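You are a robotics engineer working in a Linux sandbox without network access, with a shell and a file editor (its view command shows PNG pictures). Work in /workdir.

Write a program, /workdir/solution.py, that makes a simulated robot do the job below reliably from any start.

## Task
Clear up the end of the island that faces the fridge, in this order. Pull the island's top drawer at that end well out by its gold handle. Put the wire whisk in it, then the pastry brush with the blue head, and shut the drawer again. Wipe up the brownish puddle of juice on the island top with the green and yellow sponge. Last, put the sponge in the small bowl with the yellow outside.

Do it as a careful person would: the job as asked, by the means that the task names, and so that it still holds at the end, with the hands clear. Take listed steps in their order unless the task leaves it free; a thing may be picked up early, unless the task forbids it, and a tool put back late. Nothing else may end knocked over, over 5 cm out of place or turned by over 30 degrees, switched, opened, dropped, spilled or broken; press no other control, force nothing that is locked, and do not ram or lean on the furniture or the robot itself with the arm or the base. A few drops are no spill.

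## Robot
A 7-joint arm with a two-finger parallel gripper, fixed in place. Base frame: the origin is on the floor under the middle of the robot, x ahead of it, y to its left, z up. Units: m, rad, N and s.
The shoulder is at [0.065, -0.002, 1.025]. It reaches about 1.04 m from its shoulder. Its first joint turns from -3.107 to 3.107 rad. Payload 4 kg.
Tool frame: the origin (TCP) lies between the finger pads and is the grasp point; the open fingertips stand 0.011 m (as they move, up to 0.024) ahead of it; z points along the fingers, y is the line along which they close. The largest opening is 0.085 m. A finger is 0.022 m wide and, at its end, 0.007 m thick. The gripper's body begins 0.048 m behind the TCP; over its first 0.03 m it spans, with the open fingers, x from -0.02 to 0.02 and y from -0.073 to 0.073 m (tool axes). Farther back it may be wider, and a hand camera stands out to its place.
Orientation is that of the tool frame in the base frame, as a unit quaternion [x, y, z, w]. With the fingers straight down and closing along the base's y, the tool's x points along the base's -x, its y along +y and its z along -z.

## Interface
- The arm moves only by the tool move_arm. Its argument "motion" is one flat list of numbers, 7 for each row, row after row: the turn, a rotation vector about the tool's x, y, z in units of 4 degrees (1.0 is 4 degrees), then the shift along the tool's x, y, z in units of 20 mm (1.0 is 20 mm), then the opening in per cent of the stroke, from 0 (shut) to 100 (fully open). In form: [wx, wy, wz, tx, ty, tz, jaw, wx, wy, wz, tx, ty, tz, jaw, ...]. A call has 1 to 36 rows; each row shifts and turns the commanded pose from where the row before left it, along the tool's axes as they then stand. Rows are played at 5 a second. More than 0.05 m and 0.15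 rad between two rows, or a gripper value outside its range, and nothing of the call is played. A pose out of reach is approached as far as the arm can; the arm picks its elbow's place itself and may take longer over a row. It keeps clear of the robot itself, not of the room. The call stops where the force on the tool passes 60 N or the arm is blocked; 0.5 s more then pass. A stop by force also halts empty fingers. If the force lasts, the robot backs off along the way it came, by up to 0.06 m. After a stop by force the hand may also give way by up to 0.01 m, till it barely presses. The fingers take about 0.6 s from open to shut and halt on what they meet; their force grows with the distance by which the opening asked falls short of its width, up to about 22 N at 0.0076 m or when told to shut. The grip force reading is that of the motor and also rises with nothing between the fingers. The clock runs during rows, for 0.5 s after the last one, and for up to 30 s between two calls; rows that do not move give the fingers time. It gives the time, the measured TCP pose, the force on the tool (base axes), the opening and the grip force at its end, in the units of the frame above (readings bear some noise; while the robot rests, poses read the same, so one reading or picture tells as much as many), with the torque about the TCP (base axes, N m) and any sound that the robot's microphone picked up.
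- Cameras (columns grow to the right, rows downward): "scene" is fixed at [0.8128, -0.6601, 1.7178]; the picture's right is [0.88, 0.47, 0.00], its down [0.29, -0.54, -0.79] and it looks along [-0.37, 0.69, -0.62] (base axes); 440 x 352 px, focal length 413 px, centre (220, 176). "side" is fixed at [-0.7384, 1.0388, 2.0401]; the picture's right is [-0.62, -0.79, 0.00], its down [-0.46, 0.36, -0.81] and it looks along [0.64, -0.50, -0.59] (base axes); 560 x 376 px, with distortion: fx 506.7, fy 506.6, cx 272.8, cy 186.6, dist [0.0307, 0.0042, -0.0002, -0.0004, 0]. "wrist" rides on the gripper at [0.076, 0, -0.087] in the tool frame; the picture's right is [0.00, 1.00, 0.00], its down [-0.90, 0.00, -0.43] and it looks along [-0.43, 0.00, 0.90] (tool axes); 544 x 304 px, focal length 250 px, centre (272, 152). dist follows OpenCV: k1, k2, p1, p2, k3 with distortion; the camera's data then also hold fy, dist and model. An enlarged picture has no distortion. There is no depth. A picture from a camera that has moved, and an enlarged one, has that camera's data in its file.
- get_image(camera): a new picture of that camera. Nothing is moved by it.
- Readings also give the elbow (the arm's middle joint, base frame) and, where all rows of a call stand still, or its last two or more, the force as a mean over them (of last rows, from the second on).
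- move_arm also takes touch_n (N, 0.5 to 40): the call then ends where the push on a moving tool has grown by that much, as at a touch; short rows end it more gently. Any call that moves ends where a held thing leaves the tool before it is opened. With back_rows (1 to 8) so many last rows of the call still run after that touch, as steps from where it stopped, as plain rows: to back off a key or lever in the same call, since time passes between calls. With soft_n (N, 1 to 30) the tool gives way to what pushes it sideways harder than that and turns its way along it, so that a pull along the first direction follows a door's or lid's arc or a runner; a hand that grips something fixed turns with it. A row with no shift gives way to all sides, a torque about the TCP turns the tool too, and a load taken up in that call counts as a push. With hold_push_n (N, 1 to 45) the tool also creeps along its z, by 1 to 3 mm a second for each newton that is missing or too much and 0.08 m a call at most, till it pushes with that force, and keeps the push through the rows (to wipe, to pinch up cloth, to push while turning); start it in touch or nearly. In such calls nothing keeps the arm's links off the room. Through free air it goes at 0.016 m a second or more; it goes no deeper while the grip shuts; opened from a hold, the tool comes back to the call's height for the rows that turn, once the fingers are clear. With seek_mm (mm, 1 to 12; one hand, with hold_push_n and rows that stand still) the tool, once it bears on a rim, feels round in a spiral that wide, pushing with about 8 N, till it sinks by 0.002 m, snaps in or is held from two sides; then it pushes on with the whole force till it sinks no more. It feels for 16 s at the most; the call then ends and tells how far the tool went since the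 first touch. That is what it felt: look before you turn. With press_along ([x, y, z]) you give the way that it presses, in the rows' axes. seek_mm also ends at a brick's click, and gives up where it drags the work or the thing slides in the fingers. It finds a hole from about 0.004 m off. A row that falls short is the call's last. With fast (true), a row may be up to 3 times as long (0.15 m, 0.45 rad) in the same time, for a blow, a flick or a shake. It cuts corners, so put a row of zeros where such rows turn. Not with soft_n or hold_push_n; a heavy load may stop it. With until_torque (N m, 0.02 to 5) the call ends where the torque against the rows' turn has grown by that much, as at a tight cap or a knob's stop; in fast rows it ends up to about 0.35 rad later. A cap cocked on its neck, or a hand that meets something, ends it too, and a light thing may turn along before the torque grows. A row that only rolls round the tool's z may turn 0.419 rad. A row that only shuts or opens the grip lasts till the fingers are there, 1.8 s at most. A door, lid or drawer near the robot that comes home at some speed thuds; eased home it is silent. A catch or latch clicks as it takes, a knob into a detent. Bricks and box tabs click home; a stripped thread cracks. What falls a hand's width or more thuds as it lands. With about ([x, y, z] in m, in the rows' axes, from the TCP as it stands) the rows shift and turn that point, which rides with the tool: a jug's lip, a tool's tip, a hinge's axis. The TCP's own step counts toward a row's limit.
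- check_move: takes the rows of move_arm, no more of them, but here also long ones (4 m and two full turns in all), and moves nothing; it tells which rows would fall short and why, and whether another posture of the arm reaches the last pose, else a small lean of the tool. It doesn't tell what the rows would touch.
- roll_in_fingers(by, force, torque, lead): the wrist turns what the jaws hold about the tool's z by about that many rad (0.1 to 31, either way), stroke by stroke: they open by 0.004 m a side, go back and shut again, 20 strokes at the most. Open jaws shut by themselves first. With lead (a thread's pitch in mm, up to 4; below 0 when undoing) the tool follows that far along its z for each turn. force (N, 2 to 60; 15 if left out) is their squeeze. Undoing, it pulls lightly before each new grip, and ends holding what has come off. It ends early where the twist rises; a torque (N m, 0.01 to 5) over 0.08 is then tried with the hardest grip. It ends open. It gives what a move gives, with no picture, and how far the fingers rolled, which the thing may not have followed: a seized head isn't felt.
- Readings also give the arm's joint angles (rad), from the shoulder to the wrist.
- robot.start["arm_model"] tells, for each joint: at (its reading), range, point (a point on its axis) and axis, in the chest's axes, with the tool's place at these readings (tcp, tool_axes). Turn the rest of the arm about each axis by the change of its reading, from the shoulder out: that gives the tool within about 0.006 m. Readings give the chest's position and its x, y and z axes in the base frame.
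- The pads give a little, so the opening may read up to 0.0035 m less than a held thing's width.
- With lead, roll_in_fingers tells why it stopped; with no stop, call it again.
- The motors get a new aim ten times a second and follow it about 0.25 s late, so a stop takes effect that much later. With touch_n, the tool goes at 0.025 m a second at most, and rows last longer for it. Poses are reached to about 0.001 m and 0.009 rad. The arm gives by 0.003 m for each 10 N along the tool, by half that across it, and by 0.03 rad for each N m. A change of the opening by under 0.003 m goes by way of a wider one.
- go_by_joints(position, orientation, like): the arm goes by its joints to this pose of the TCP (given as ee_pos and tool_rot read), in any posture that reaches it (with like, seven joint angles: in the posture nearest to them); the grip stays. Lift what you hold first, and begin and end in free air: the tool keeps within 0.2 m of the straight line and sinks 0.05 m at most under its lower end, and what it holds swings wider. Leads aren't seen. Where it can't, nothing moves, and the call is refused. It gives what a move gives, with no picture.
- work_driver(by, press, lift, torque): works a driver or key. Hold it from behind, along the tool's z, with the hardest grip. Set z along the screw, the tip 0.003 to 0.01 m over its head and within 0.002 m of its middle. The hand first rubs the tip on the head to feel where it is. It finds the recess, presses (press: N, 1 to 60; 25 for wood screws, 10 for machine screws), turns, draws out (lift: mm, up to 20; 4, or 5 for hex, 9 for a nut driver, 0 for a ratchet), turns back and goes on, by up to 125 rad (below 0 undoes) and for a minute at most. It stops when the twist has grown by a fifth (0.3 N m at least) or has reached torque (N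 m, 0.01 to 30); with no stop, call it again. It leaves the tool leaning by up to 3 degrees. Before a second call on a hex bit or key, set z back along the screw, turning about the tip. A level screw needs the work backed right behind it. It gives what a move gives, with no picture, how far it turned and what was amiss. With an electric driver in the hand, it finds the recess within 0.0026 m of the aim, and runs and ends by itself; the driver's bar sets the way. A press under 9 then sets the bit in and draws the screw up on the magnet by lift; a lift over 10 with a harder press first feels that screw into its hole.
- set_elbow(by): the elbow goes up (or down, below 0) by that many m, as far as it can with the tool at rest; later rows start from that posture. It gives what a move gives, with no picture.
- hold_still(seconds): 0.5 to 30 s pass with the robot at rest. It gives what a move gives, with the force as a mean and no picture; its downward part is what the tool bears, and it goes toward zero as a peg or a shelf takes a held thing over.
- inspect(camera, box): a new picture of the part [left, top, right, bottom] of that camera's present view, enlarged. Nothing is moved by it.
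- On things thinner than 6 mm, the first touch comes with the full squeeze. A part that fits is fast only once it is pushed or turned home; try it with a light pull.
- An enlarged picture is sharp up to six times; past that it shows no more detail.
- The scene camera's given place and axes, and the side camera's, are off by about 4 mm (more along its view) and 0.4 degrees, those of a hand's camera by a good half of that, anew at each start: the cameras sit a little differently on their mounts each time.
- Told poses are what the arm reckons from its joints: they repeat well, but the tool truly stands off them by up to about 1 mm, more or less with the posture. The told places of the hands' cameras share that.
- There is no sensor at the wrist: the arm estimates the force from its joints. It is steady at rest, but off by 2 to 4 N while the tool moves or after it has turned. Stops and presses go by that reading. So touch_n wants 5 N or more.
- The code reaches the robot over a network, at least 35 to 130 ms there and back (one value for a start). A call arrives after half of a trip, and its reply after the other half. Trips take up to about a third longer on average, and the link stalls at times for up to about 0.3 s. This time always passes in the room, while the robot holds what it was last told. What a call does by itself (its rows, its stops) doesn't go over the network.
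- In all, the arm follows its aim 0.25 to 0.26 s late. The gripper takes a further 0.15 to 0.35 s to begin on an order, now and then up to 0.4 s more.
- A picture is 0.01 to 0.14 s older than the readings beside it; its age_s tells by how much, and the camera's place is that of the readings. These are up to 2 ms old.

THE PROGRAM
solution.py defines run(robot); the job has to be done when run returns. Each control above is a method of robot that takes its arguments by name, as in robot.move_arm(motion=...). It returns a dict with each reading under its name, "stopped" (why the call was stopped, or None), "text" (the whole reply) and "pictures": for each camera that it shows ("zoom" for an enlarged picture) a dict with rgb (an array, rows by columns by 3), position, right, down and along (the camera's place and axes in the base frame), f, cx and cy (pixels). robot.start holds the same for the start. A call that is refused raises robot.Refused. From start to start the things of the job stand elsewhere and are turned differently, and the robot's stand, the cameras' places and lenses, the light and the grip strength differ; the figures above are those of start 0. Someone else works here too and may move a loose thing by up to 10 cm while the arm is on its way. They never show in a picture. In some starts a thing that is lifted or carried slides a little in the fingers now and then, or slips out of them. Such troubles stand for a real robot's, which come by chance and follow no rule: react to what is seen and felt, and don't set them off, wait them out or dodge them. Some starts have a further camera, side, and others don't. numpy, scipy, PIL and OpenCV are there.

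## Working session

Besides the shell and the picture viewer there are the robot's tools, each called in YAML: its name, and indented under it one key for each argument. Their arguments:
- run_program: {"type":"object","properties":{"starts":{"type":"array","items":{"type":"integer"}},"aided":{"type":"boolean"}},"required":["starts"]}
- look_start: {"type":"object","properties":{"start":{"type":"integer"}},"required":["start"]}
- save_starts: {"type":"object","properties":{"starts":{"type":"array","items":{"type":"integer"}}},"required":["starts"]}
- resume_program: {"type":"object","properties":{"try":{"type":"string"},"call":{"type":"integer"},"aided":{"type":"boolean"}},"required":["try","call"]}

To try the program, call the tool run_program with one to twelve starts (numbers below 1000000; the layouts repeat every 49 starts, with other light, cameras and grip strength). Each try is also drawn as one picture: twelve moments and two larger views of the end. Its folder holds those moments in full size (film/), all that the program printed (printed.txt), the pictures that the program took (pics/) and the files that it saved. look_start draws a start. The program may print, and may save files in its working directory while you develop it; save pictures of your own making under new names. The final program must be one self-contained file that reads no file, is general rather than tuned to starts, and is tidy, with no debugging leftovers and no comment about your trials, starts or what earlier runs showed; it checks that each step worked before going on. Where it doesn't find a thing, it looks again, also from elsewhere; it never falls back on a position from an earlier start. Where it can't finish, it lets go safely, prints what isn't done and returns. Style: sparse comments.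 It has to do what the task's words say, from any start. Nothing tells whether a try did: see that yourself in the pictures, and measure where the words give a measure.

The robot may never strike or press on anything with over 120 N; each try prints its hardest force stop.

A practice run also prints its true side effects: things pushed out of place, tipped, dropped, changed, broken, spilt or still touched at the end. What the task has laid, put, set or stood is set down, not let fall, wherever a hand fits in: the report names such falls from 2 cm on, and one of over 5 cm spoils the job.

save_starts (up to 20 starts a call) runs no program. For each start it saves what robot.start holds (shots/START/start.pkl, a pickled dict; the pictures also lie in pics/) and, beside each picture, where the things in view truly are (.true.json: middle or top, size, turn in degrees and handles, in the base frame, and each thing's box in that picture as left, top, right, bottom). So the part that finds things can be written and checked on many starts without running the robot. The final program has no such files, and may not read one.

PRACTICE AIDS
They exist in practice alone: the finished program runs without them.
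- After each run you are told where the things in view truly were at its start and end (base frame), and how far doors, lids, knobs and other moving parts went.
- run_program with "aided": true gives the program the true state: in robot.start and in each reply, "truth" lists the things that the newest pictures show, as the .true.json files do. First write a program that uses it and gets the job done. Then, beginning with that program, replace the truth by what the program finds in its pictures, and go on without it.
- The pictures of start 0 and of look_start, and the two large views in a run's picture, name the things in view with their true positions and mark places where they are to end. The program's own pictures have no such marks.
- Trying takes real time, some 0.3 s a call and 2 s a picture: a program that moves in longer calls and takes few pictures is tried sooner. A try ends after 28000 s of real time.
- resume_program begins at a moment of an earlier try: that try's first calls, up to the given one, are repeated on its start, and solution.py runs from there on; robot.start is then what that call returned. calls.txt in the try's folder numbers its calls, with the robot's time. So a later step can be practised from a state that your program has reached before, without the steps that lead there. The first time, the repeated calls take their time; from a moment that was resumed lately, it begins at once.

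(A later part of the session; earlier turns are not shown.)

```bash
cd /workdir; cat > dev/common.py <<'E'
import pickle,json,glob,numpy as np
def load(i):
    s=pickle.load(open(f'/workdir/shots/{i}/start.pkl','rb'))
    T={}
    for f in glob.glob(f'/workdir/shots/{i}/pics/*.true.json'):
        for t in json.load(open(f))['things']: T[t['name']]=t
    return s,T
E
cat > dev/tab.py <<'E'
from common import *
np.set_printoptions(precision=3,suppress=True,linewidth=250)
for i in range(60):
    s,T=load(i)
    d=T.get('left top drawer')
    if d is None: print(i,'no drawer',list(T), list(s['pictures'])); continue
    h=np.array(d['handles'][0]); c=np.array(d['centre']); a=(h-c)[:2]; a/=np.linalg.norm(a)
    v=-a; u=np.array([v[1],-v[0]])
    def L(p): p=np.array(p)[:2]-h[:2]; return np.array([p@u,p@v])
    ang=np.degrees(np.arctan2(u[1],u[0]))
    o=f"{i:2d} h{h} ang{ang:6.1f} base{L([0.06,0])} ee{np.array(s['ee_pos'])}"
    for n in ['whisk','pastry brush','sponge','cereal bowl']:
        if n in T: o+=f" {n[:2]}{L(T[n]['centre'])}"+(f"{(T[n]['yaw']-ang+180)%360-180:5.0f}" if n[0] in 'wp' else '')
    print(o,len(s['pictures']),set(T)-{'whisk','pastry brush','sponge','cereal bowl','left top drawer'} or '')
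E
cd dev; python3 tab.py
```

```text
 0 h[ 0.415 -0.034  0.795] ang -45.0 base[-0.275 -0.227] ee[0.18  0.33  1.174] wh[-0.367  0.433]  -67 pa[-0.334  0.08 ]   12 sp[-0.317  0.214] ce[-0.091  0.489] 3 
 1 h[0.418 0.27  0.795] ang   0.0 base[-0.358 -0.27 ] ee[0.036 0.374 1.119] wh[-0.336  0.425]  -55 pa[-0.161  0.123]  114 sp[-0.361  0.227] ce[-0.114  0.491] 3 
 2 h[0.468 0.32  0.795] ang   0.0 base[-0.408 -0.32 ] ee[0.106 0.361 1.119] wh[-0.332  0.421]   71 pa[-0.177  0.094]   92 sp[-0.314  0.188] ce[-0.076  0.44 ] 3 
 3 h[ 0.415 -0.034  0.795] ang -45.0 base[-0.275 -0.227] ee[0.276 0.255 1.198] wh[-0.349  0.436]  -75 pa[-0.313  0.086]  -24 sp[-0.296  0.214] ce[-0.163  0.482] 3 
 4 h[ 0.557 -0.104  0.795] ang -45.0 base[-0.425 -0.278] ee[ 0.343 -0.154  1.173] wh[-0.348  0.45 ]   90 pa[-0.178  0.095]  154 sp[-0.352  0.143] ce[-0.073  0.476] 3 
 5 h[0.518 0.37  0.795] ang   0.0 base[-0.458 -0.37 ] ee[0.345 0.151 1.153] wh[-0.348  0.45 ]   90 pa[-0.199  0.099]   13 sp[-0.282  0.206] ce[-0.2    0.485] 3 
 6 h[0.418 0.27  0.795] ang   0.0 base[-0.358 -0.27 ] ee[0.364 0.093 1.179] wh[-0.348  0.45 ]   90 pa[-0.252  0.072]  -31 sp[-0.376  0.239] ce[-0.115  0.5  ] 3 
 7 h[0.518 0.37  0.795] ang   0.0 base[-0.458 -0.37 ] ee[-0.034  0.375  1.119] wh[-0.348  0.45 ]   90 pa[-0.346  0.094]  -27 sp[-0.242  0.23 ] ce[-0.206  0.49 ] 3 
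 8 h[0.568 0.32  0.795] ang   0.0 base[-0.508 -0.32 ] ee[0.335 0.17  1.143] wh[-0.348  0.45 ]   90 pa[-0.245  0.124]    2 sp[-0.352  0.233] ce[-0.12   0.492] 3 
 9 h[0.618 0.27  0.795] ang   0.0 base[-0.558 -0.27 ] ee[0.302 0.224 1.222] wh[-0.348  0.45 ]   90 pa[-0.299  0.098]  -20 sp[-0.311  0.222] ce[-0.116  0.462] 3 
10 h[0.368 0.32  0.795] ang   0.0 base[-0.308 -0.32 ] ee[0.256 0.276 1.162] wh[-0.365  0.376]   74 pa[-0.219  0.137] -178 sp[-0.343  0.066] ce[-0.188  0.465] 3 
11 h[ 0.628 -0.316  0.795] ang -45.0 base[-0.625 -0.178] ee[ 0.379 -0.239  1.188] wh[-0.376  0.368]   86 pa[-0.205  0.158] -174 sp[-0.185  0.053] ce[-0.18   0.468] 3 
12 h[0.618 0.27  0.795] ang   0.0 base[-0.558 -0.27 ] ee[0.374 0.036 1.216] wh[-0.348  0.45 ]   90 pa[-0.21  0.09]   23 sp[-0.354  0.241] ce[-0.102  0.494] 3 
13 h[ 0.486 -0.034  0.795] ang -45.0 base[-0.325 -0.277] ee[ 0.371 -0.062  1.168] wh[-0.347  0.45 ]   90 pa[-0.263  0.182] -105 sp[-0.126  0.116] ce[-0.069  0.466] 3 
14 h[ 0.628 -0.246  0.795] ang -44.8 base[-0.576 -0.226] ee[ 0.347 -0.146  1.183] wh[-0.347  0.451]   90 pa[-0.128  0.15 ] -177 sp[-0.283  0.238] ce[-0.162  0.474] 3 
15 h[0.418 0.37  0.795] ang   0.0 base[-0.358 -0.37 ] ee[0.02  0.422 1.119] wh[-0.348  0.45 ]   90 pa[-0.109  0.131]  -27 sp[-0.385  0.159] ce[-0.142  0.471] 3 
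16 h[0.568 0.32  0.795] ang   0.0 base[-0.508 -0.32 ] ee[0.434 0.139 1.119] wh[-0.388  0.447]  -90 pa[-0.333  0.153] -178 sp[-0.082  0.16 ] ce[-0.212  0.463] 3 
17 h[ 0.486 -0.034  0.795] ang -45.0 base[-0.325 -0.277] ee[0.348 0.143 1.212] wh[-0.365  0.41 ]  -91 pa[-0.262  0.065]   17 sp[-0.392  0.177] ce[-0.144  0.477] 3 
18 h[0.418 0.27  0.795] ang   0.0 base[-0.358 -0.27 ] ee[0.204 0.316 1.119] wh[-0.319  0.423]    0 pa[-0.161  0.076]  130 sp[-0.326  0.218] ce[-0.076  0.463] 3 
19 h[0.468 0.32  0.795] ang   0.0 base[-0.408 -0.32 ] ee[0.07  0.369 1.145] wh[-0.348  0.45 ]   90 pa[-0.336  0.082]   48 sp[-0.298  0.24 ] ce[-0.121  0.472] 3 
20 h[0.518 0.27  0.795] ang   0.0 base[-0.458 -0.27 ] ee[0.271 0.262 1.12 ] wh[-0.369  0.432]   94 pa[-0.2    0.052]  179 sp[-0.332  0.214] ce[-0.135  0.467] 3 
21 h[ 0.627 -0.104  0.795] ang -45.0 base[-0.474 -0.327] ee[ 0.376 -0.018  1.21 ] wh[-0.361  0.431]  -73 pa[-0.303  0.161]  115 sp[-0.137  0.17 ] ce[-0.173  0.478] 3 
22 h[0.557 0.037 0.795] ang -44.8 base[-0.326 -0.377] ee[0.161 0.339 1.149] wh[-0.335  0.445]  -99 pa[-0.304  0.06 ] -169 sp[-0.371  0.22 ] ce[-0.105  0.453] 3 
23 h[ 0.557 -0.246  0.795] ang -44.8 base[-0.526 -0.176] ee[ 0.4   -0.226  1.147] wh[-0.357  0.443] -116 pa[-0.307  0.085] -178 sp[-0.236  0.209] ce[-0.134  0.451] 3 
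24 h[0.668 0.32  0.795] ang   0.0 base[-0.608 -0.32 ] ee[0.074 0.368 1.148] wh[-0.326  0.458]   45 pa[-0.144  0.059]  166 sp[-0.372  0.162] ce[-0.069  0.439] 3 
25 h[ 0.486 -0.034  0.795] ang -45.0 base[-0.325 -0.277] ee[0.375 0.018 1.153] wh[-0.3    0.441]  100 pa[-0.13   0.119]  175 sp[-0.341  0.061] ce[-0.132  0.47 ] 3 
26 h[0.568 0.22  0.795] ang   0.0 base[-0.508 -0.22 ] ee[ 0.376 -0.001  1.173] wh[-0.348  0.45 ]   90 pa[-0.192  0.099]  125 sp[-0.339  0.081] ce[-0.166  0.484] 3 
27 h[ 0.486 -0.034  0.795] ang -45.0 base[-0.325 -0.277] ee[ 0.349 -0.141  1.192] wh[-0.325  0.443]  -24 pa[-0.273  0.122]  -31 sp[-0.357  0.281] ce[-0.078  0.491] 3 
28 h[ 0.557 -0.246  0.795] ang -44.8 base[-0.526 -0.176] ee[ 0.351 -0.297  1.162] wh[-0.296  0.476]  -13 pa[-0.251  0.079]   19 sp[-0.336  0.209] ce[0.009 0.438] 3 
29 h[ 0.557 -0.033  0.795] ang -45.0 base[-0.375 -0.328] ee[0.429 0.165 1.18 ] wh[-0.384  0.375]   93 pa[-0.274  0.207]   98 sp[-0.084  0.182] ce[-0.221  0.515] 3 
30 h[ 0.628 -0.316  0.795] ang -45.0 base[-0.625 -0.178] ee[0.361 0.106 1.165] wh[-0.323  0.419] -180 pa[-0.274  0.074]  -47 sp[-0.115  0.112] ce[-0.073  0.496] 3 
31 h[ 0.557 -0.175  0.795] ang -45.0 base[-0.475 -0.228] ee[ 0.349 -0.264  1.163] wh[-0.34   0.329] -107 pa[-0.298  0.129]    0 sp[-0.264  0.063] ce[-0.161  0.498] 3 
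32 h[ 0.486 -0.034  0.795] ang -45.0 base[-0.325 -0.277] ee[ 0.437 -0.077  1.119] wh[-0.355  0.437]   90 pa[-0.215  0.083] -133 sp[-0.255  0.315] ce[-0.228  0.47 ] 3 
33 h[ 0.627 -0.104  0.795] ang -45.0 base[-0.474 -0.327] ee[0.436 0.086 1.119] wh[-0.347  0.45 ]   90 pa[-0.135  0.162] -156 sp[-0.354  0.103] ce[-0.12   0.462] 3 
34 h[0.318 0.37  0.795] ang   0.0 base[-0.258 -0.37 ] ee[0.139 0.349 1.143] wh[-0.289  0.461]    0 pa[-0.274  0.062]  170 sp[-0.253  0.193] ce[-0.041  0.46 ] 3 
35 h[0.486 0.108 0.795] ang -45.0 base[-0.225 -0.378] ee[ 0.46  -0.015  1.119] wh[-0.348  0.45 ]   90 pa[-0.144  0.127]   -1 sp[-0.336  0.138] ce[-0.197  0.456] 3 
36 h[ 0.557 -0.104  0.795] ang -45.0 base[-0.425 -0.278] ee[ 0.446 -0.112  1.119] wh[-0.348  0.45 ]   90 pa[-0.325  0.089] -155 sp[-0.232  0.406] ce[-0.035  0.448] 3 
37 h[ 0.486 -0.034  0.795] ang -45.0 base[-0.325 -0.277] ee[0.418 0.191 1.119] wh[-0.349  0.45 ]   90 pa[-0.164  0.116]   83 sp[-0.334  0.208] ce[-0.219  0.443] 3 
38 h[ 0.627 -0.104  0.795] ang -45.0 base[-0.474 -0.327] ee[ 0.385 -0.252  1.12 ] wh[-0.347  0.45 ]   90 pa[-0.393  0.122]   87 sp[-0.27   0.083] ce[-0.115  0.453] 3 
39 h[0.418 0.27  0.795] ang   0.0 base[-0.358 -0.27 ] ee[0.344 0.153 1.21 ] wh[-0.348  0.45 ]   90 pa[-0.238  0.091]   20 sp[-0.341  0.235] ce[-0.099  0.465] 3 
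40 h[0.486 0.108 0.795] ang -45.0 base[-0.225 -0.378] ee[0.344 0.152 1.213] wh[-0.344  0.407]   94 pa[-0.166  0.108]  -97 sp[-0.337  0.141] ce[-0.187  0.5  ] 3 
41 h[ 0.42  -0.268  0.795] ang -90.0 base[-0.268 -0.36 ] ee[ 0.24  -0.29   1.148] wh[-0.348  0.45 ]   90 pa[-0.326  0.103]   34 sp[-0.251  0.384] ce[-0.044  0.454] 3 
42 h[0.718 0.32  0.795] ang   0.0 base[-0.658 -0.32 ] ee[0.398 0.243 1.119] wh[-0.348  0.45 ]   90 pa[-0.058  0.116]   31 sp[-0.342  0.231] ce[-0.095  0.473] 3 
43 h[0.518 0.37  0.795] ang   0.0 base[-0.458 -0.37 ] ee[0.226 0.301 1.119] wh[-0.348  0.45 ]   90 pa[-0.176  0.12 ]  -67 sp[-0.357  0.223] ce[-0.093  0.515] 3 
44 h[0.468 0.42  0.795] ang   0.0 base[-0.408 -0.42 ] ee[-0.066  0.37   1.163] wh[-0.348  0.45 ]   90 pa[-0.149  0.086] -105 sp[-0.385  0.237] ce[-0.218  0.504] 3 
45 h[0.318 0.27  0.795] ang   0.0 base[-0.258 -0.27 ] ee[0.337 0.168 1.181] wh[-0.327  0.385] -179 pa[-0.142  0.075]   -3 sp[-0.061  0.181] ce[-0.037  0.459] 3 
46 h[0.368 0.42  0.795] ang   0.0 base[-0.308 -0.42 ] ee[0.37  0.205 1.119] wh[-0.348  0.45 ]   90 pa[-0.302  0.086] -133 sp[-0.313  0.255] ce[-0.092  0.459] 3 
47 h[ 0.557 -0.034  0.795] ang -44.8 base[-0.376 -0.326] ee[0.276 0.322 1.119] wh[-0.347  0.451]   90 pa[-0.222  0.133] -165 sp[-0.364  0.233] ce[-0.154  0.478] 3 
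48 h[0.568 0.32  0.795] ang   0.0 base[-0.508 -0.32 ] ee[0.082 0.367 1.147] wh[-0.383  0.431]  -77 pa[-0.213  0.093]   88 sp[-0.374  0.08 ] ce[-0.09   0.455] 3 
49 h[ 0.415 -0.034  0.795] ang -45.0 base[-0.275 -0.227] ee[0.18  0.331 1.161] wh[-0.367  0.433]  -67 pa[-0.334  0.08 ]   12 sp[-0.317  0.214] ce[-0.091  0.489] 3 
50 h[0.418 0.27  0.795] ang   0.0 base[-0.358 -0.27 ] ee[0.098 0.363 1.193] wh[-0.336  0.425]  -55 pa[-0.161  0.123]  114 sp[-0.361  0.227] ce[-0.114  0.491] 3 
51 h[0.468 0.32  0.795] ang   0.0 base[-0.408 -0.32 ] ee[0.066 0.37  1.198] wh[-0.332  0.421]   71 pa[-0.177  0.094]   92 sp[-0.314  0.188] ce[-0.076  0.44 ] 3 
52 h[ 0.415 -0.034  0.795] ang -45.0 base[-0.275 -0.227] ee[0.37  0.069 1.143] wh[-0.349  0.436]  -75 pa[-0.313  0.086]  -24 sp[-0.296  0.214] ce[-0.163  0.482] 3 
53 h[ 0.557 -0.104  0.795] ang -45.0 base[-0.425 -0.278] ee[ 0.396 -0.205  1.119] wh[-0.348  0.45 ]   90 pa[-0.178  0.095]  154 sp[-0.352  0.143] ce[-0.073  0.476] 3 
54 h[0.518 0.37  0.795] ang   0.0 base[-0.458 -0.37 ] ee[0.052 0.372 1.145] wh[-0.348  0.45 ]   90 pa[-0.199  0.099]   13 sp[-0.282  0.206] ce[-0.2    0.485] 3 
55 h[0.418 0.27  0.795] ang   0.0 base[-0.358 -0.27 ] ee[0.333 0.176 1.154] wh[-0.348  0.45 ]   90 pa[-0.252  0.072]  -31 sp[-0.376  0.239] ce[-0.115  0.5  ] 3 
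56 h[0.518 0.37  0.795] ang   0.0 base[-0.458 -0.37 ] ee[0.103 0.362 1.119] wh[-0.348  0.45 ]   90 pa[-0.346  0.094]  -27 sp[-0.242  0.23 ] ce[-0.206  0.49 ] 3 
57 h[0.568 0.32  0.795] ang   0.0 base[-0.508 -0.32 ] ee[0.365 0.092 1.184] wh[-0.348  0.45 ]   90 pa[-0.245  0.124]    2 sp[-0.352  0.233] ce[-0.12   0.492] 3 
58 h[0.618 0.27  0.795] ang   0.0 base[-0.558 -0.27 ] ee[0.423 0.07  1.119] wh[-0.348  0.45 ]   90 pa[-0.299  0.098]  -20 sp[-0.311  0.222] ce[-0.116  0.462] 3 
59 h[0.368 0.32  0.795] ang   0.0 base[-0.308 -0.32 ] ee[0.201 0.319 1.169] wh[-0.365  0.376]   74 pa[-0.219  0.137] -178 sp[-0.343  0.066] ce[-0.188  0.465] 3 
```

look_start:
  start: 1

```text
time_s: 0.0
ee_pos: [0.0358, 0.3744, 1.1192]
tool_rot: [-0.002, 1.0, 0.0, 0.0]
ft_force: [0.0, 0.0, 0.0]
moment: [0.0, 0.0, 0.0]
gripper_width: 0.0852
grip_force: 0.0
joint angles: [1.613, 0.147, -0.024, 1.464, 0.003, 1.531, 1.508]
elbow: [0.0629, 0.061, 1.441]
chest position: [0.0001, -0.0001, 1.025]
chest axes: [[1.0, 0.0, 0.0], [0.0, 1.0, 0.0], [0.0, 0.0, 1.0]]
pictures: runs/004_start1/pics/000_scene.png, runs/004_start1/pics/000_wrist.png, runs/004_start1/pics/000_side.png
```

```bash
cd /workdir; cat shots/1/pics/000_side.true.json; echo; cat shots/9/pics/000_side.true.json; echo; cat shots/9/pics/000_side.json; python3 -c "
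import cv2
a=cv2.imread('shots/9/pics/000_side.png'); cv2.imwrite('dev/v.png',cv2.resize(a,None,fx=3,fy=3,interpolation=cv2.INTER_CUBIC))"
```

```text
{"time_s": 0.0, "things": [{"name": "left top drawer", "centre": [0.418, 0.504, 0.766], "handles": [[0.418, 0.27, 0.795]], "moves": "slides", "axis": [0.0, -1.0, 0.0], "now": 0.0, "shut_open": [0.0, 0.46], "box": [197, 187, 416, 300]}, {"name": "whisk", "centre": [0.082, 0.695, 0.937], "size": [0.289, 0.056, 0.053], "yaw": -55.0, "tilt": 0, "foot_top_z": [0.91, 0.963], "handles": [[0.034, 0.759, 0.924]], "box": [261, 109, 276, 141]}, {"name": "pastry brush", "centre": [0.257, 0.393, 0.916], "size": [0.206, 0.036, 0.011], "yaw": 114.0, "tilt": 0, "foot_top_z": [0.91, 0.921], "handles": [[0.272, 0.358, 0.915]], "box": [261, 161, 274, 199]}, {"name": "sponge", "centre": [0.057, 0.497, 0.926], "corners": [[0.089, 0.541, 0.927], [0.005, 0.51, 0.939], [0.025, 0.453, 0.913], [0.109, 0.484, 0.913]], "top_z": 0.942, "box": [220, 138, 248, 156]}, {"name": "cereal bowl", "centre": [0.304, 0.761, 0.944], "size": [0.15, 0.148, 0.068], "yaw": -31.0, "tilt": 0, "foot_top_z": [0.91, 0.978], "box": [305, 111, 344, 139]}]}
{"time_s": 0.0, "things": [{"name": "left top drawer", "centre": [0.618, 0.504, 0.766], "handles": [[0.618, 0.27, 0.795]], "moves": "slides", "axis": [0.0, -1.0, 0.0], "now": 0.0, "shut_open": [0.0, 0.46], "box": [227, 192, 432, 266]}, {"name": "whisk", "centre": [0.27, 0.72, 0.937], "size": [0.289, 0.056, 0.053], "yaw": 90.0, "tilt": 0, "foot_top_z": [0.91, 0.963], "handles": [[0.272, 0.64, 0.924]], "box": [261, 97, 285, 139]}, {"name": "pastry brush", "centre": [0.319, 0.368, 0.916], "size": [0.206, 0.036, 0.011], "yaw": -20.0, "tilt": 0, "foot_top_z": [0.91, 0.921], "handles": [[0.283, 0.381, 0.915]], "box": [234, 162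, 278, 189]}, {"name": "sponge", "centre": [0.307, 0.492, 0.926], "corners": [[0.31, 0.546, 0.927], [0.256, 0.474, 0.939], [0.304, 0.438, 0.913], [0.358, 0.51, 0.913]], "top_z": 0.942, "box": [249, 141, 276, 163]}, {"name": "cereal bowl", "centre": [0.502, 0.732, 0.944], "size": [0.15, 0.148, 0.068], "yaw": 149.0, "tilt": 0, "foot_top_z": [0.91, 0.978], "box": [308, 106, 344, 135]}]}
{"position": [0.8377, -0.9693, 2.2568], "right": [0.9474, 0.32, 0.0], "down": [0.2247, -0.6654, -0.7118], "along": [-0.2278, 0.6744, -0.7023], "f": 506.7, "cx": 272.8, "cy": 186.6, "fy": 506.6, "dist": [0.0307, 0.0042, -0.0002, -0.0004, 0], "model": "radial", "age_s": 0.043}
```

View /workdir/dev/v.png

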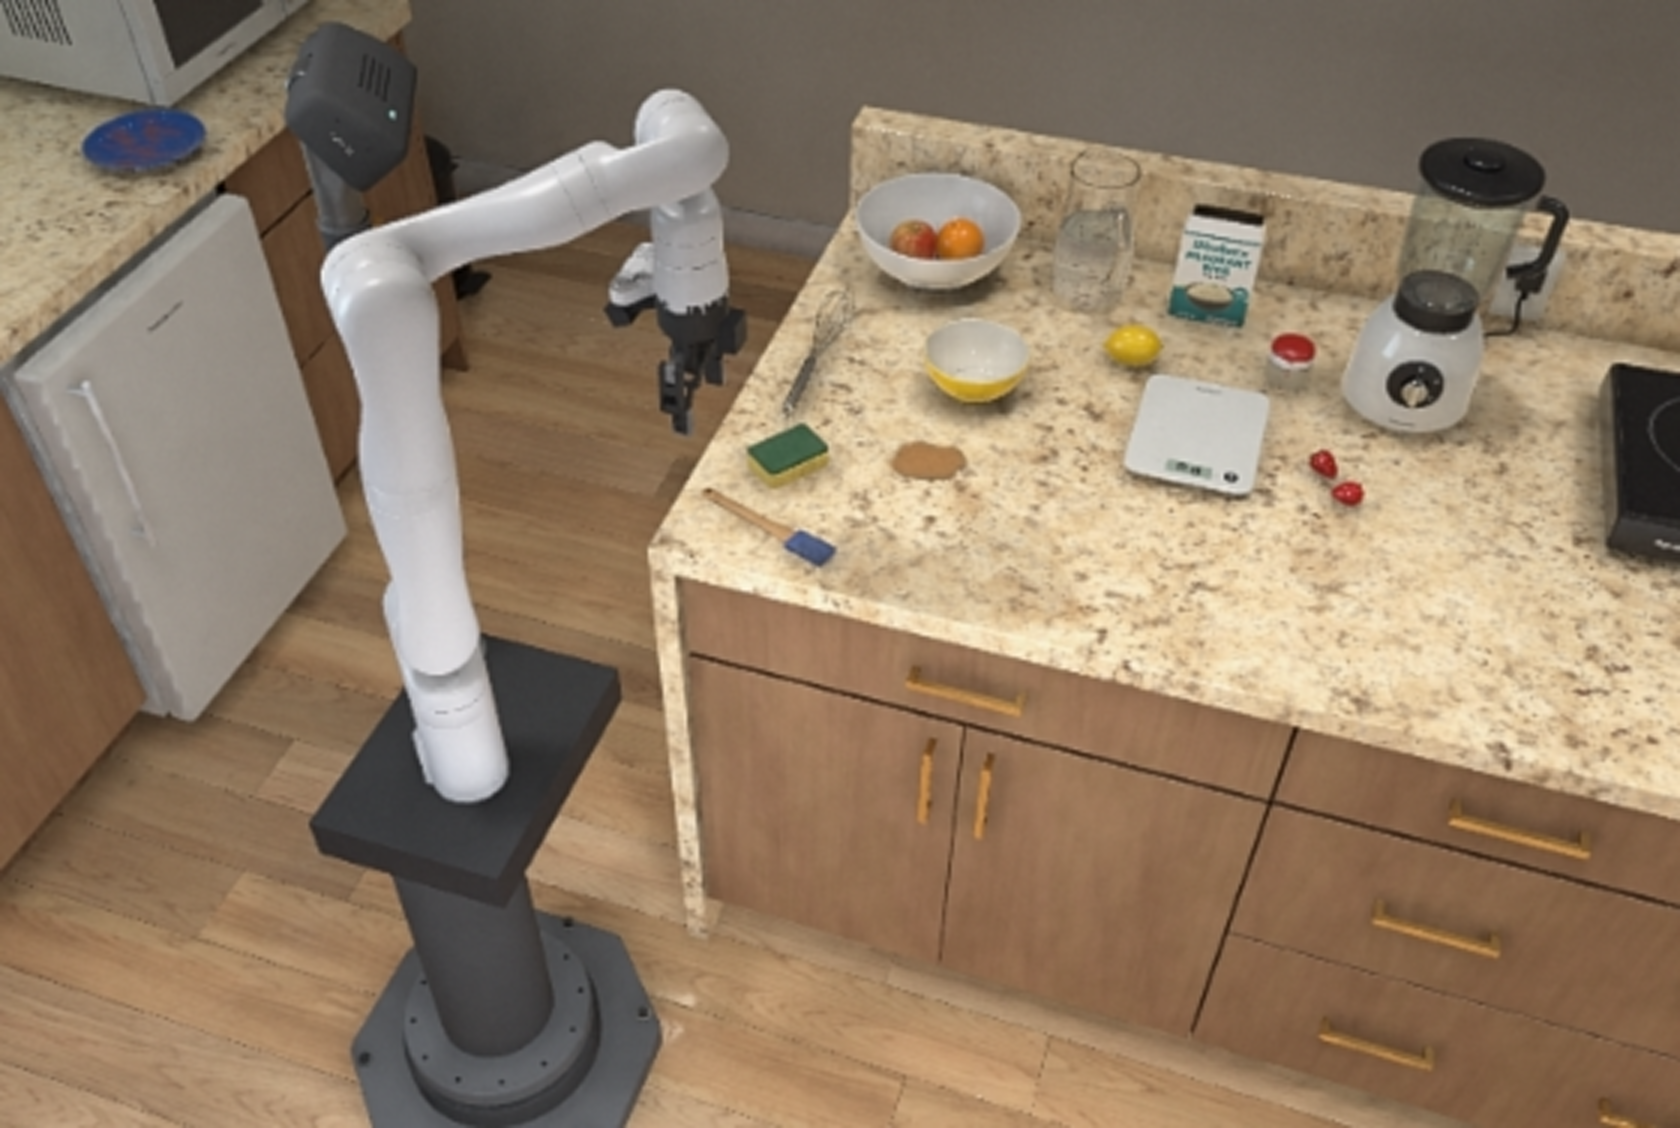

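```bash
cd /workdir/dev; cat >> common.py <<'E'
import cv2
np.set_printoptions(precision=3,suppress=True,linewidth=250)
def ray(p,px):
    px=np.atleast_2d(np.array(px,float))
    x=(px[:,0]-p['cx'])/p['f']; y=(px[:,1]-p['cy'])/p.get('fy',p['f'])
    if p.get('dist') is not None:
        q=cv2.undistortPoints(np.c_[x,y][:,None],np.eye(3),np.array(p['dist'],float))[:,0]; x,y=q.T
    return np.array(p['along'])+x[:,None]*np.array(p['right'])+y[:,None]*np.array(p['down'])
def hit(p,px,axis,val):
    d=ray(p,px); o=np.array(p['position']); return o+d*((val-o[axis])/d[:,axis])[:,None]
def loadpic(path):
    p=json.load(open(path[:-4]+'.json')); p={k:(np.array(v) if isinstance(v,list) else v) for k,v in p.items()}
    p['rgb']=np.ascontiguousarray(cv2.imread(path)[:,:,::-1]); return p
E
python3 -c "
from common import *
s,T=load(9); p=s['pictures']['side']
f=lambda a:np.array(a)/3
print('top',hit(p,f([[650,545],[1680,800],[852,210]]),2,0.91))
print('front',hit(p,f([[678,577],[690,655],[1297,728],[1270,802],[965,728],[910,683],[1022,712]]),1,0.30))
print('handle',hit(p,f([[908,683],[1022,712]]),1,0.27))
print('plate',hit(p,f([[312,822],[497,880],[618,672],[482,635]]),2,0.74))
print('plate',hit(p,f([[497,880],[500,905]]),1,-0.17))
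"
```

```text
top [[0.189 0.281 0.91 ]
 [1.399 0.272 0.91 ]
 [0.191 1.116 0.91 ]]
front [[0.215 0.3   0.842]
 [0.222 0.3   0.692]
 [1.008 0.3   0.844]
 [1.007 0.3   0.697]
 [0.613 0.3   0.687]
 [0.535 0.3   0.749]
 [0.685 0.3   0.748]]
handle [[0.54  0.27  0.784]
 [0.688 0.27  0.783]]
plate [[-0.088 -0.134  0.74 ]
 [ 0.161 -0.138  0.74 ]
 [ 0.162  0.203  0.74 ]
 [-0.038  0.205  0.74 ]]
plate [[ 0.187 -0.17   0.799]
 [ 0.182 -0.17   0.746]]
```

```bash
cd /workdir/dev; python3 -c "
from common import *
for i in range(0,60):
    s,T=load(i); q=np.array(s['joint angles']); m=s['arm_model']; w=s['pictures']['wrist']; sc=s['pictures']['scene']
    print(i,q,round(q[6]-q[0]+q[2],2),s['chest position'][2],np.array(w['position'])-s['ee_pos'],w['f'],w['rgb'].shape[:2],sc['f'],sc['rgb'].shape[:2],'dist' in sc,'dist' in w)
" | head -30
cat > lib0.py <<'E'
import numpy as np, cv2, time, json
from scipy.spatial.transform import Rotation as Rot
np.set_printoptions(precision=4,suppress=True,linewidth=200)
def unit(v):
    v=np.asarray(v,float); return v/np.linalg.norm(v)
def frame(z,x):
    z=unit(z); x=np.asarray(x,float); x=unit(x-z*(x@z)); return np.c_[x,np.cross(z,x),z]
class Arm:
    def __init__(s,robot):
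        s.r=robot; s.take(robot.start); s.jaw=min(100,s.w/0.085*100); s.cp=s.p.copy(); s.cR=s.R.copy()
    def take(s,o):
        s.o=o; s.p=np.array(o['ee_pos']); s.R=Rot.from_quat(o['tool_rot']).as_matrix(); s.w=o['gripper_width']; s.f=np.array(o['ft_force']); s.q=np.array(o['joint angles']); return o
    def rows(s,way,step=0.04,turn=0.14):
        p,R=s.cp,s.cR; out=[]
        for p1,R1 in way:
            p1=np.array(p1,float); w=Rot.from_matrix(R.T@R1).as_rotvec()
            n=max(1,int(np.ceil(max(np.linalg.norm(p1-p)/step,np.linalg.norm(w)/turn))))
            d=(p1-p)/n
            for k in range(n):
                out.append([*(w/n/np.radians(4)),*(R.T@d/0.02),s.jaw]); R=R@Rot.from_rotvec(w/n).as_matrix()
            p=p1
        return out,p,R
    def go(s,p=None,R=None,jaw=None,step=0.04,still=0,**k):
        if jaw is not None: s.jaw=jaw
        rows,p,R=s.rows([(s.cp if p is None else p,s.cR if R is None else R)],step)
        rows+=[[0,0,0,0,0,0,s.jaw]]*still
        for i in range(0,len(rows),36):
            o=s.take(s.r.move_arm(motion=[float(x) for r in rows[i:i+36] for x in r],**k))
            if o['stopped']: break
        print('go',p,'err',s.p-p,'rot',Rot.from_matrix(R.T@s.R).as_rotvec(),'F',s.f,'w',s.w,o['grip_force'],'q',s.q,'t',o['time_s'],o['stopped'])
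        if o['stopped'] or 'soft_n' in k or 'hold_push_n' in k: s.cp,s.cR=s.p.copy(),s.R.copy()
        else: s.cp,s.cR=p,R
        return o
    def check(s,p,R):
        rows,p,R=s.rows([(p,R)],0.2,0.5)
        return s.r.check_move(motion=[float(x) for r in rows for x in r])
CAM=np.array([0.076,0,-0.087]); TILT=np.arcsin(0.4296)
def campose(c,along,up):
    Rc=frame(along,up); R=Rc@Rot.from_rotvec([0,TILT,0]).as_matrix()
    return np.array(c)-R@CAM,R
def truth(o): return {t['name']:t for t in o['truth']} if isinstance(o['truth'],list) else {t['name']:t for t in o['truth']['things']}
Z=np.array([0,0,1.])
E
cat > e1.py <<'E'
def run(robot):
    a=Arm(robot); T=truth(robot.start); d=T['left top drawer']
    h=np.array(d['handles'][0]); v=-unit(d['axis']); u=np.cross(v,Z)
    W=lambda x,y,z: np.r_[h[:2],0]+u*x+v*y+Z*z
    p,R=campose(W(-0.22,0.22,1.42),-Z,-v)
    c=a.check(p,R); print(c)
    o=a.go(p,R); print(o['text'],list(o),list(o['pictures']))
    o=robot.get_image(camera='wrist'); print(o['text'],list(o))
    o=robot.inspect(camera='wrist',box=[0,0,544,304]); print(o['text'],{k:(x if k!='rgb' else x.shape) for k,x in o['pictures']['zoom'].items()})
    o=robot.inspect(camera='wrist',box=[120,0,424,304]); print(o['text'],{k:(x if k!='rgb' else x.shape) for k,x in o['pictures']['zoom'].items()})
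    o=robot.inspect(camera='scene',box=[0,0,440,352]); print(o['text'],{k:(x if k!='rgb' else x.shape) for k,x in o['pictures']['zoom'].items()})
    print(a.check(W(0.9,0.9,1.0),R))
    t=np.radians(45); z=v*np.cos(t)-Z*np.sin(t)
    R=frame(z,-u)
    print(a.check(h-z*0.12+Z*0.25,R)['text'])
    a.go(h-z*0.12+Z*0.25,R)
    robot.get_image(camera='wrist')
    a.go(h-z*0.12,R)
    robot.inspect(camera='wrist',box=[0,0,544,304])
    a.go(h-z*0.05,R,jaw=50)
    robot.inspect(camera='wrist',box=[0,0,544,304])
    robot.inspect(camera='scene',box=[0,0,440,352])
E
cat lib0.py e1.py > ../solution.py
```

```text
0 [1.223 0.094 0.005 1.351 0.    1.698 1.922] 0.7 1.0247 [-0.076  0.     0.087] 250.1 (304, 544) 412.7 (352, 440) False False
1 [ 1.613  0.147 -0.024  1.464  0.003  1.531  1.508] -0.13 1.025 [-0.076 -0.     0.087] 250.1 (304, 544) 409.4 (352, 440) False False
2 [ 1.435  0.119 -0.005  1.497  0.     1.527  1.702] 0.26 1.0247 [-0.076  0.     0.087] 250.1 (304, 544) 304.4 (352, 440) False False
3 [0.866 0.063 0.    1.309 0.002 1.772 2.278] 1.41 1.0248 [-0.076  0.     0.087] 250.1 (304, 544) 405.2 (352, 440) False False
4 [-0.311  0.019  0.199  1.436 -0.003  1.686 -2.632] -2.12 1.0248 [-0.076  0.     0.086] 250.1 (304, 544) 398.9 (352, 440) False False
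5 [ 0.295  0.024 -0.194  1.492  0.005  1.625  2.655] 2.17 1.0249 [-0.076 -0.     0.087] 250.1 (304, 544) 406.2 (352, 440) False False
6 [ 2.103 -0.358  1.311  1.443  0.353  1.782  2.409] 1.62 1.0247 [-0.076  0.     0.087] 250.1 (304, 544) 413.1 (352, 440) False False
7 [ 1.499  0.195 -0.396  1.422  0.075  1.539  1.25 ] -0.65 1.0248 [-0.076 -0.     0.087] 250.1 (304, 544) 393.1 (352, 440) False False
8 [ 0.356  0.03  -0.199  1.52   0.007  1.595  2.585] 2.03 1.0248 [-0.076  0.     0.087] 250.1 (304, 544) 483.6 (352, 440) False False
9 [ 0.735  0.066 -0.007  1.223  0.     1.852  2.402] 1.66 1.025 [-0.076  0.     0.087] 250.1 (304, 544) 403.9 (352, 440) False False
10 [ 0.944  0.059 -0.005  1.426  0.     1.656  2.192] 1.24 1.0248 [-0.076  0.     0.087] 250.1 (304, 544) 483.6 (352, 440) False False
11 [-0.469  0.213  0.243  1.166 -0.051  1.768 -2.443] -1.73 1.025 [-0.076 -0.     0.087] 250.1 (304, 544) 358.4 (352, 440) False False
12 [ 2.037 -0.422  1.26   1.309  0.431  1.936  2.499] 1.72 1.0249 [-0.076 -0.     0.086] 250.1 (304, 544) 352.7 (352, 440) False False
13 [-2.183 -0.44  -1.278  1.433 -0.436  1.82  -2.321] -1.42 1.0247 [-0.076 -0.001  0.087] 250.1 (304, 544) 380.5 (352, 440) False False
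14 [-0.311  0.021  0.171  1.401 -0.003  1.717 -2.656] -2.17 1.0249 [-0.076 -0.001  0.086] 250.1 (304, 544) 401.3 (352, 440) False False
15 [1.663 0.264 0.002 1.316 0.    1.562 1.48 ] -0.18 1.0248 [-0.076  0.     0.087] 250.1 (304, 544) 359.8 (352, 440) False False
16 [-0.284  0.312 -0.904  1.374  0.243  1.571  2.546] 1.93 1.0249 [-0.075  0.     0.087] 250.1 (304, 544) 356.9 (352, 440) False False
17 [0.463 0.04  0.002 1.285 0.003 1.819 2.688] 2.23 1.0248 [-0.076  0.     0.087] 250.1 (304, 544) 364.6 (352, 440) False False
18 [1.14  0.079 0.    1.541 0.    1.522 2.002] 0.86 1.0247 [-0.076 -0.     0.087] 250.1 (304, 544) 483.6 (352, 440) False False
19 [ 1.55   0.131  0.01   1.398 -0.002  1.611  1.602] 0.06 1.0251 [-0.076  0.     0.087] 250.1 (304, 544) 323.6 (352, 440) False False
20 [ 0.885  0.051 -0.003  1.571  0.     1.518  2.255] 1.37 1.0248 [-0.076 -0.001  0.087] 250.1 (304, 544) 483.6 (352, 440) False False
21 [ 1.859 -0.431  1.25   1.333  0.435  1.918  2.66 ] 2.05 1.0248 [-0.076 -0.     0.087] 250.1 (304, 544) 390.8 (352, 440) False False
22 [ 1.272  0.098 -0.003  1.424  0.     1.623  1.866] 0.59 1.0248 [-0.076  0.     0.087] 250.1 (304, 544) 483.6 (352, 440) False False
23 [-0.293  0.23   0.405  1.286 -0.089  1.642 -2.461] -1.76 1.0248 [-0.076  0.     0.087] 250.1 (304, 544) 346.2 (352, 440) False False
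24 [ 1.543  0.129  0.017  1.393 -0.002  1.618  1.616] 0.09 1.0248 [-0.076 -0.     0.087] 250.1 (304, 544) 327.5 (352, 440) False False
25 [ 1.892 -0.442  1.246  1.539  0.424  1.738  2.538] 1.89 1.0249 [-0.076  0.     0.087] 250.1 (304, 544) 379.5 (352, 440) False False
26 [ 1.874 -0.463  1.223  1.47   0.447  1.815  2.569] 1.92 1.0249 [-0.076  0.     0.087] 250.1 (304, 544) 340.2 (352, 440) False False
27 [-0.028  0.019  0.443  1.375 -0.009  1.751 -2.67 ] -2.2 1.0249 [-0.076 -0.     0.087] 250.1 (304, 544) 398.7 (352, 440) False False
28 [-0.644  0.248  0.22   1.204 -0.054  1.696 -2.288] -1.42 1.025 [-0.076  0.     0.087] 250.1 (304, 544) 442.0 (352, 440) False False
29 [-0.028  0.288 -0.661  1.148  0.176  1.761  2.564] 1.93 1.0247 [-0.076 -0.     0.087] 250.1 (304, 544) 419.9 (352, 440) False False
```

run_program:
  starts: [0]
  aided: true

```text
start 0: the program ran to its end; ended at 8 s after 15 calls; force stops 0; side effects: sponge was laid on the spill, not wiped over it; picture: runs/005_start0/film.png
truly, at the start (base frame, m): left top drawer middle [0.581, 0.132, 0.766], slid to 0.0 (shut 0.0, open 0.46); whisk middle [0.462, 0.532, 0.937], turned -112.0 degrees; pastry brush middle [0.235, 0.259, 0.916], turned -33.0 degrees; sponge middle [0.342, 0.342, 0.926]; cereal bowl middle [0.697, 0.376, 0.944], turned 57.0 degrees
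truly, at the end (base frame, m): left top drawer middle [0.581, 0.132, 0.766], slid to 0.0 (shut 0.0, open 0.46); whisk middle [0.462, 0.532, 0.937], turned -112.0 degrees; pastry brush middle [0.235, 0.259, 0.916], turned -33.0 degrees; sponge middle [0.342, 0.342, 0.926]; cereal bowl middle [0.697, 0.376, 0.944], turned 57.0 degrees
truly, parts that move: left top drawer slides from 0 (shut) to 460 (open) mm: 0 at the start, 0 to 0 on the way, 0 at the end
[0.2137, 0.305 , 1.3189]), 'right': array([-0.2756,  0.9604, -0.0413]), 'down': array([0.9182, 0.2757, 0.2843]), 'along': array([ 0.2844,  0.0403, -0.9578]), 'f': 250.1, 'cx': 272.0, 'cy': 152.0, 'age_s': 0.072, 'rgb': (304, 544, 3)}
1.00 times; it has an f, cx and cy of its own {'position': array([ 0.8128, -0.6601,  1.7178]), 'right': array([0.8802, 0.4746, 0.    ]), 'down': array([ 0.2925, -0.5424, -0.7876]), 'along': array([-0.3738,  0.6932, -0.6162]), 'f': 412.7, 'cx': 220.0, 'cy': 176.0, 'age_s': 0.079, 'rgb': (352, 440, 3)}
{'stopped': None, 'text': 'would fall short: row 2, 3, 4, 5, 6, 7 (row 2: joint 6 at its end (1 is at the shoulder); short by 0.19 m and 0.017 rad; no clear posture reaches the last pose from here)', 'would fall short': 'row 2, 3, 4, 5, 6, 7 (row 2: joint 6 at its end (1 is at the shoulder); short by 0.19 m and 0.017 rad; no clear posture reaches the last pose from here)', 'truth': [{'name': 'left top drawer', 'centre': [0.581, 0.132, 0.766], 'handles': [[0.415, -0.034, 0.795]], 'moves': 'slides', 'axis': [-0.71, -0.71, 0.0], 'now': 0.0, 'shut_open': [0.0, 0.46]}, {'name': 'whisk', 'centre': [0.462, 0.532, 0.937], 'size': [0.289, 0.056, 0.053], 'yaw': -112.0, 'tilt': 0, 'foot_top_z': [0.91, 0.963], 'handles': [[0.49, 0.607, 0.924]]}, {'name': 'pastry brush', 'centre': [0.235, 0.259, 0.916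], 'size': [0.206, 0.036, 0.011], 'yaw': -33.0, 'tilt': 0, 'foot_top_z': [0.91, 0.921], 'handles': [[0.202, 0.28, 0.915]]}, {'name': 'sponge', 'centre': [0.342, 0.342, 0.926], 'corners': [[0.358, 0.394, 0.913], [0.301, 0.376, 0.927], [0.327, 0.291, 0.939], [0.384, 0.308, 0.913]], 'top_z': 0.942}, {'name': 'cereal bowl', 'centre': [0.697, 0.376, 0.944], 'size': [0.15, 0.148, 0.068], 'yaw': 57.0, 'tilt': 0, 'foot_top_z': [0.91, 0.978]}], 'pictures': {}}
would fall short: row 3, 4 (row 3: the arm would meet the robot's body; short by 0.042 m and 0.192 rad; no clear posture reaches the last pose from here)
go [ 0.355  -0.094   1.1299] err [-0.2097  0.2177 -0.0779] rot [ 0.106  -0.1049 -0.1613] F [-0.2 -3.4  0.1] w 0.0851 0.0 q [ 0.478 -1.063 -0.211  2.421 -0.18   1.075  1.852] t 5.0 None
go [ 0.355  -0.094   0.8799] err [-0.2096  0.218   0.1725] rot [ 0.1109 -0.1043 -0.1619] F [-0.6 -3.7 -0.1] w 0.0851 0.1 q [ 0.478 -1.059 -0.211  2.419 -0.18   1.077  1.854] t 5.9 None
go [ 0.39   -0.059   0.8304] err [-0.2227  0.1982  0.1893] rot [ 0.1068 -0.1066 -0.1641] F [-1.5 -3.  -0.6] w 0.0428 0.0 q [ 0.445 -0.974 -0.264  2.532 -0.227  0.871  1.883] t 7.6 None
```

```bash
cd /workdir/runs/005_start0; cut -c1-420 printed.txt | head -24; ls pics film; cat calls.txt | cut -c1-200
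```

```text
{'stopped': None, 'text': 'would fall short: row 1, 2 (row 1: joint 6 at its end (1 is at the shoulder); short by 0.04 m and 0.122 rad; no clear posture reaches the last pose from here)', 'would fall short': 'row 1, 2 (row 1: joint 6 at its end (1 is at the shoulder); short by 0.04 m and 0.122 rad; no clear posture reaches the last pose from here)', 'truth': [{'name': 'left top drawer', 'centre': [0.581, 0.132, 0.766
go [0.4371 0.2992 1.3088] err [-0.1637  0.019  -0.0871] rot [-0.113  -0.2729  0.4948] F [-1.5  1.   0.1] w 0.0851 0.0 q [ 0.777  0.33  -0.26   0.915  0.007  2.047  2.393] t 1.7 None
time_s: 1.7
ee_pos: [0.2734, 0.3182, 1.2217]
tool_rot: [-0.138, 0.987, -0.03, -0.074]
ft_force: [-1.5, 1.0, 0.1]
moment: [-0.01, -0.41, 0.03]
gripper_width: 0.0851
grip_force: 0.0
joint angles: [0.777, 0.33, -0.26, 0.915, 0.007, 2.047, 2.393]
elbow: [0.16, 0.091, 1.4229]
out of reach, approached as far as the arm can: row 3 (row 3: joint 6 at its end (1 is at the shoulder); short by 0.004 m and 0.017 rad)
joints allow a turn about the tool's z of: [5.585, -0.698]
chest position: [-0.0, 0.0, 1.0247]
chest axes: [[1.0, 0.0, 0.0], [0.0, 1.0, 0.0], [0.0, 0.0, 1.0]] ['stopped', 'text', 'time_s', 'ee_pos', 'tool_rot', 'ft_force', 'moment', 'gripper_width', 'grip_force', 'joint angles', 'elbow', 'out of reach, approached as far as the arm can', "joints allow a turn about the tool's z of", 'chest position', 'chest axes', 'truth', 'pictures'] []
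taken ['stopped', 'text', 'taken', 'truth', 'pictures']
1.00 times; it has an f, cx and cy of its own {'position': array([0.2136, 0.305 , 1.3189]), 'right': array([-0.2758,  0.9603, -0.0413]), 'down': array([0.9182, 0.2759, 0.2841]), 'along': array([ 0.2842,  0.0403, -0.9579]), 'f': 250.1, 'cx': 272.0, 'cy': 152.0, 'age_s': 0.083, 'rgb': (304, 544, 3)}
1.00 times; it has an f, cx and cy of its own {'position': array([0.2137, 0.305 , 1.3189]), 'right': array([-0.2756,  0.9604, -0.0413]), 'down': array([0.9182, 0.2757, 0.2843]), 'along': array([ 0.2844,  0.0403, -0.9578]), 'f': 250.1, 'cx': 272.0, 'cy': 152.0, 'age_s': 0.072, 'rgb': (304, 544, 3)}
1.00 times; it has an f, cx and cy of its own {'position': array([ 0.8128, -0.6601,  1.7178]), 'right': array([0.8802, 0.4746, 0.    ]), 'down': array([ 0.2925, -0.5424, -0.7876]), 'along': array([-0.3738,  0.6932, -0.6162]), 'f': 412.7, 'cx': 220.0, 'cy': 176.0, 'age_s': 0.079, 'rgb': (352, 440, 3)}
{'stopped': None, 'text': 'would fall short: row 2, 3, 4, 5, 6, 7 (row 2: joint 6 at its end (1 is at the shoulder); short by 0.19 m and 0.017 rad; no clear posture reaches the last pose from here)', 'would fall short': 'row 2, 3, 4, 5, 6, 7 (row 2: joint 6 at its end (1 is at the shoulder); short by 0.19 m and 0.017 rad; no clear posture reaches the last pose from here)', 'truth': [{'name': 'left top drawer', 'centr
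would fall short: row 3, 4 (row 3: the arm would meet the robot's body; short by 0.042 m and 0.192 rad; no clear posture reaches the last pose from here)
go [ 0.355  -0.094   1.1299] err [-0.2097  0.2177 -0.0779] rot [ 0.106  -0.1049 -0.1613] F [-0.2 -3.4  0.1] w 0.0851 0.0 q [ 0.478 -1.063 -0.211  2.421 -0.18   1.075  1.852] t 5.0 None
go [ 0.355  -0.094   0.8799] err [-0.2096  0.218   0.1725] rot [ 0.1109 -0.1043 -0.1619] F [-0.6 -3.7 -0.1] w 0.0851 0.1 q [ 0.478 -1.059 -0.211  2.419 -0.18   1.077  1.854] t 5.9 None
go [ 0.39   -0.059   0.8304] err [-0.2227  0.1982  0.1893] rot [ 0.1068 -0.1066 -0.1641] F [-1.5 -3.  -0.6] w 0.0428 0.0 q [ 0.445 -0.974 -0.264  2.532 -0.227  0.871  1.883] t 7.6 None
film:
00_0s.png
01_0s.png
02_0s.png
03_5s.png
04_5s.png
05_5s.png
06_5s.png
07_5s.png
08_5s.png
09_8s.png
10_8s.png
11_8s.png

pics:
000_scene.json
000_scene.png
000_side.json
000_side.png
000_wrist.json
000_wrist.png
003_wrist.json
003_wrist.png
004_zoom.json
004_zoom.png
005_zoom.json
005_zoom.png
006_zoom.json
006_zoom.png
010_wrist.json
010_wrist.png
013_zoom.json
013_zoom.png
015_zoom.json
015_zoom.png
016_zoom.json
016_zoom.png
1 0.2 s check_move
2 1.7 s move_arm
3 1.8 s get_image
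4 1.9 s inspect
5 2.0 s inspect
6 2.1 s inspect
7 2.2 s check_move
8 2.3 s check_move
9 5.0 s move_arm
10 5.1 s get_image
11 5.9 s move_arm
12 6.0 s inspect
13 7.6 s move_arm
14 7.7 s inspect
15 7.9 s inspect
```

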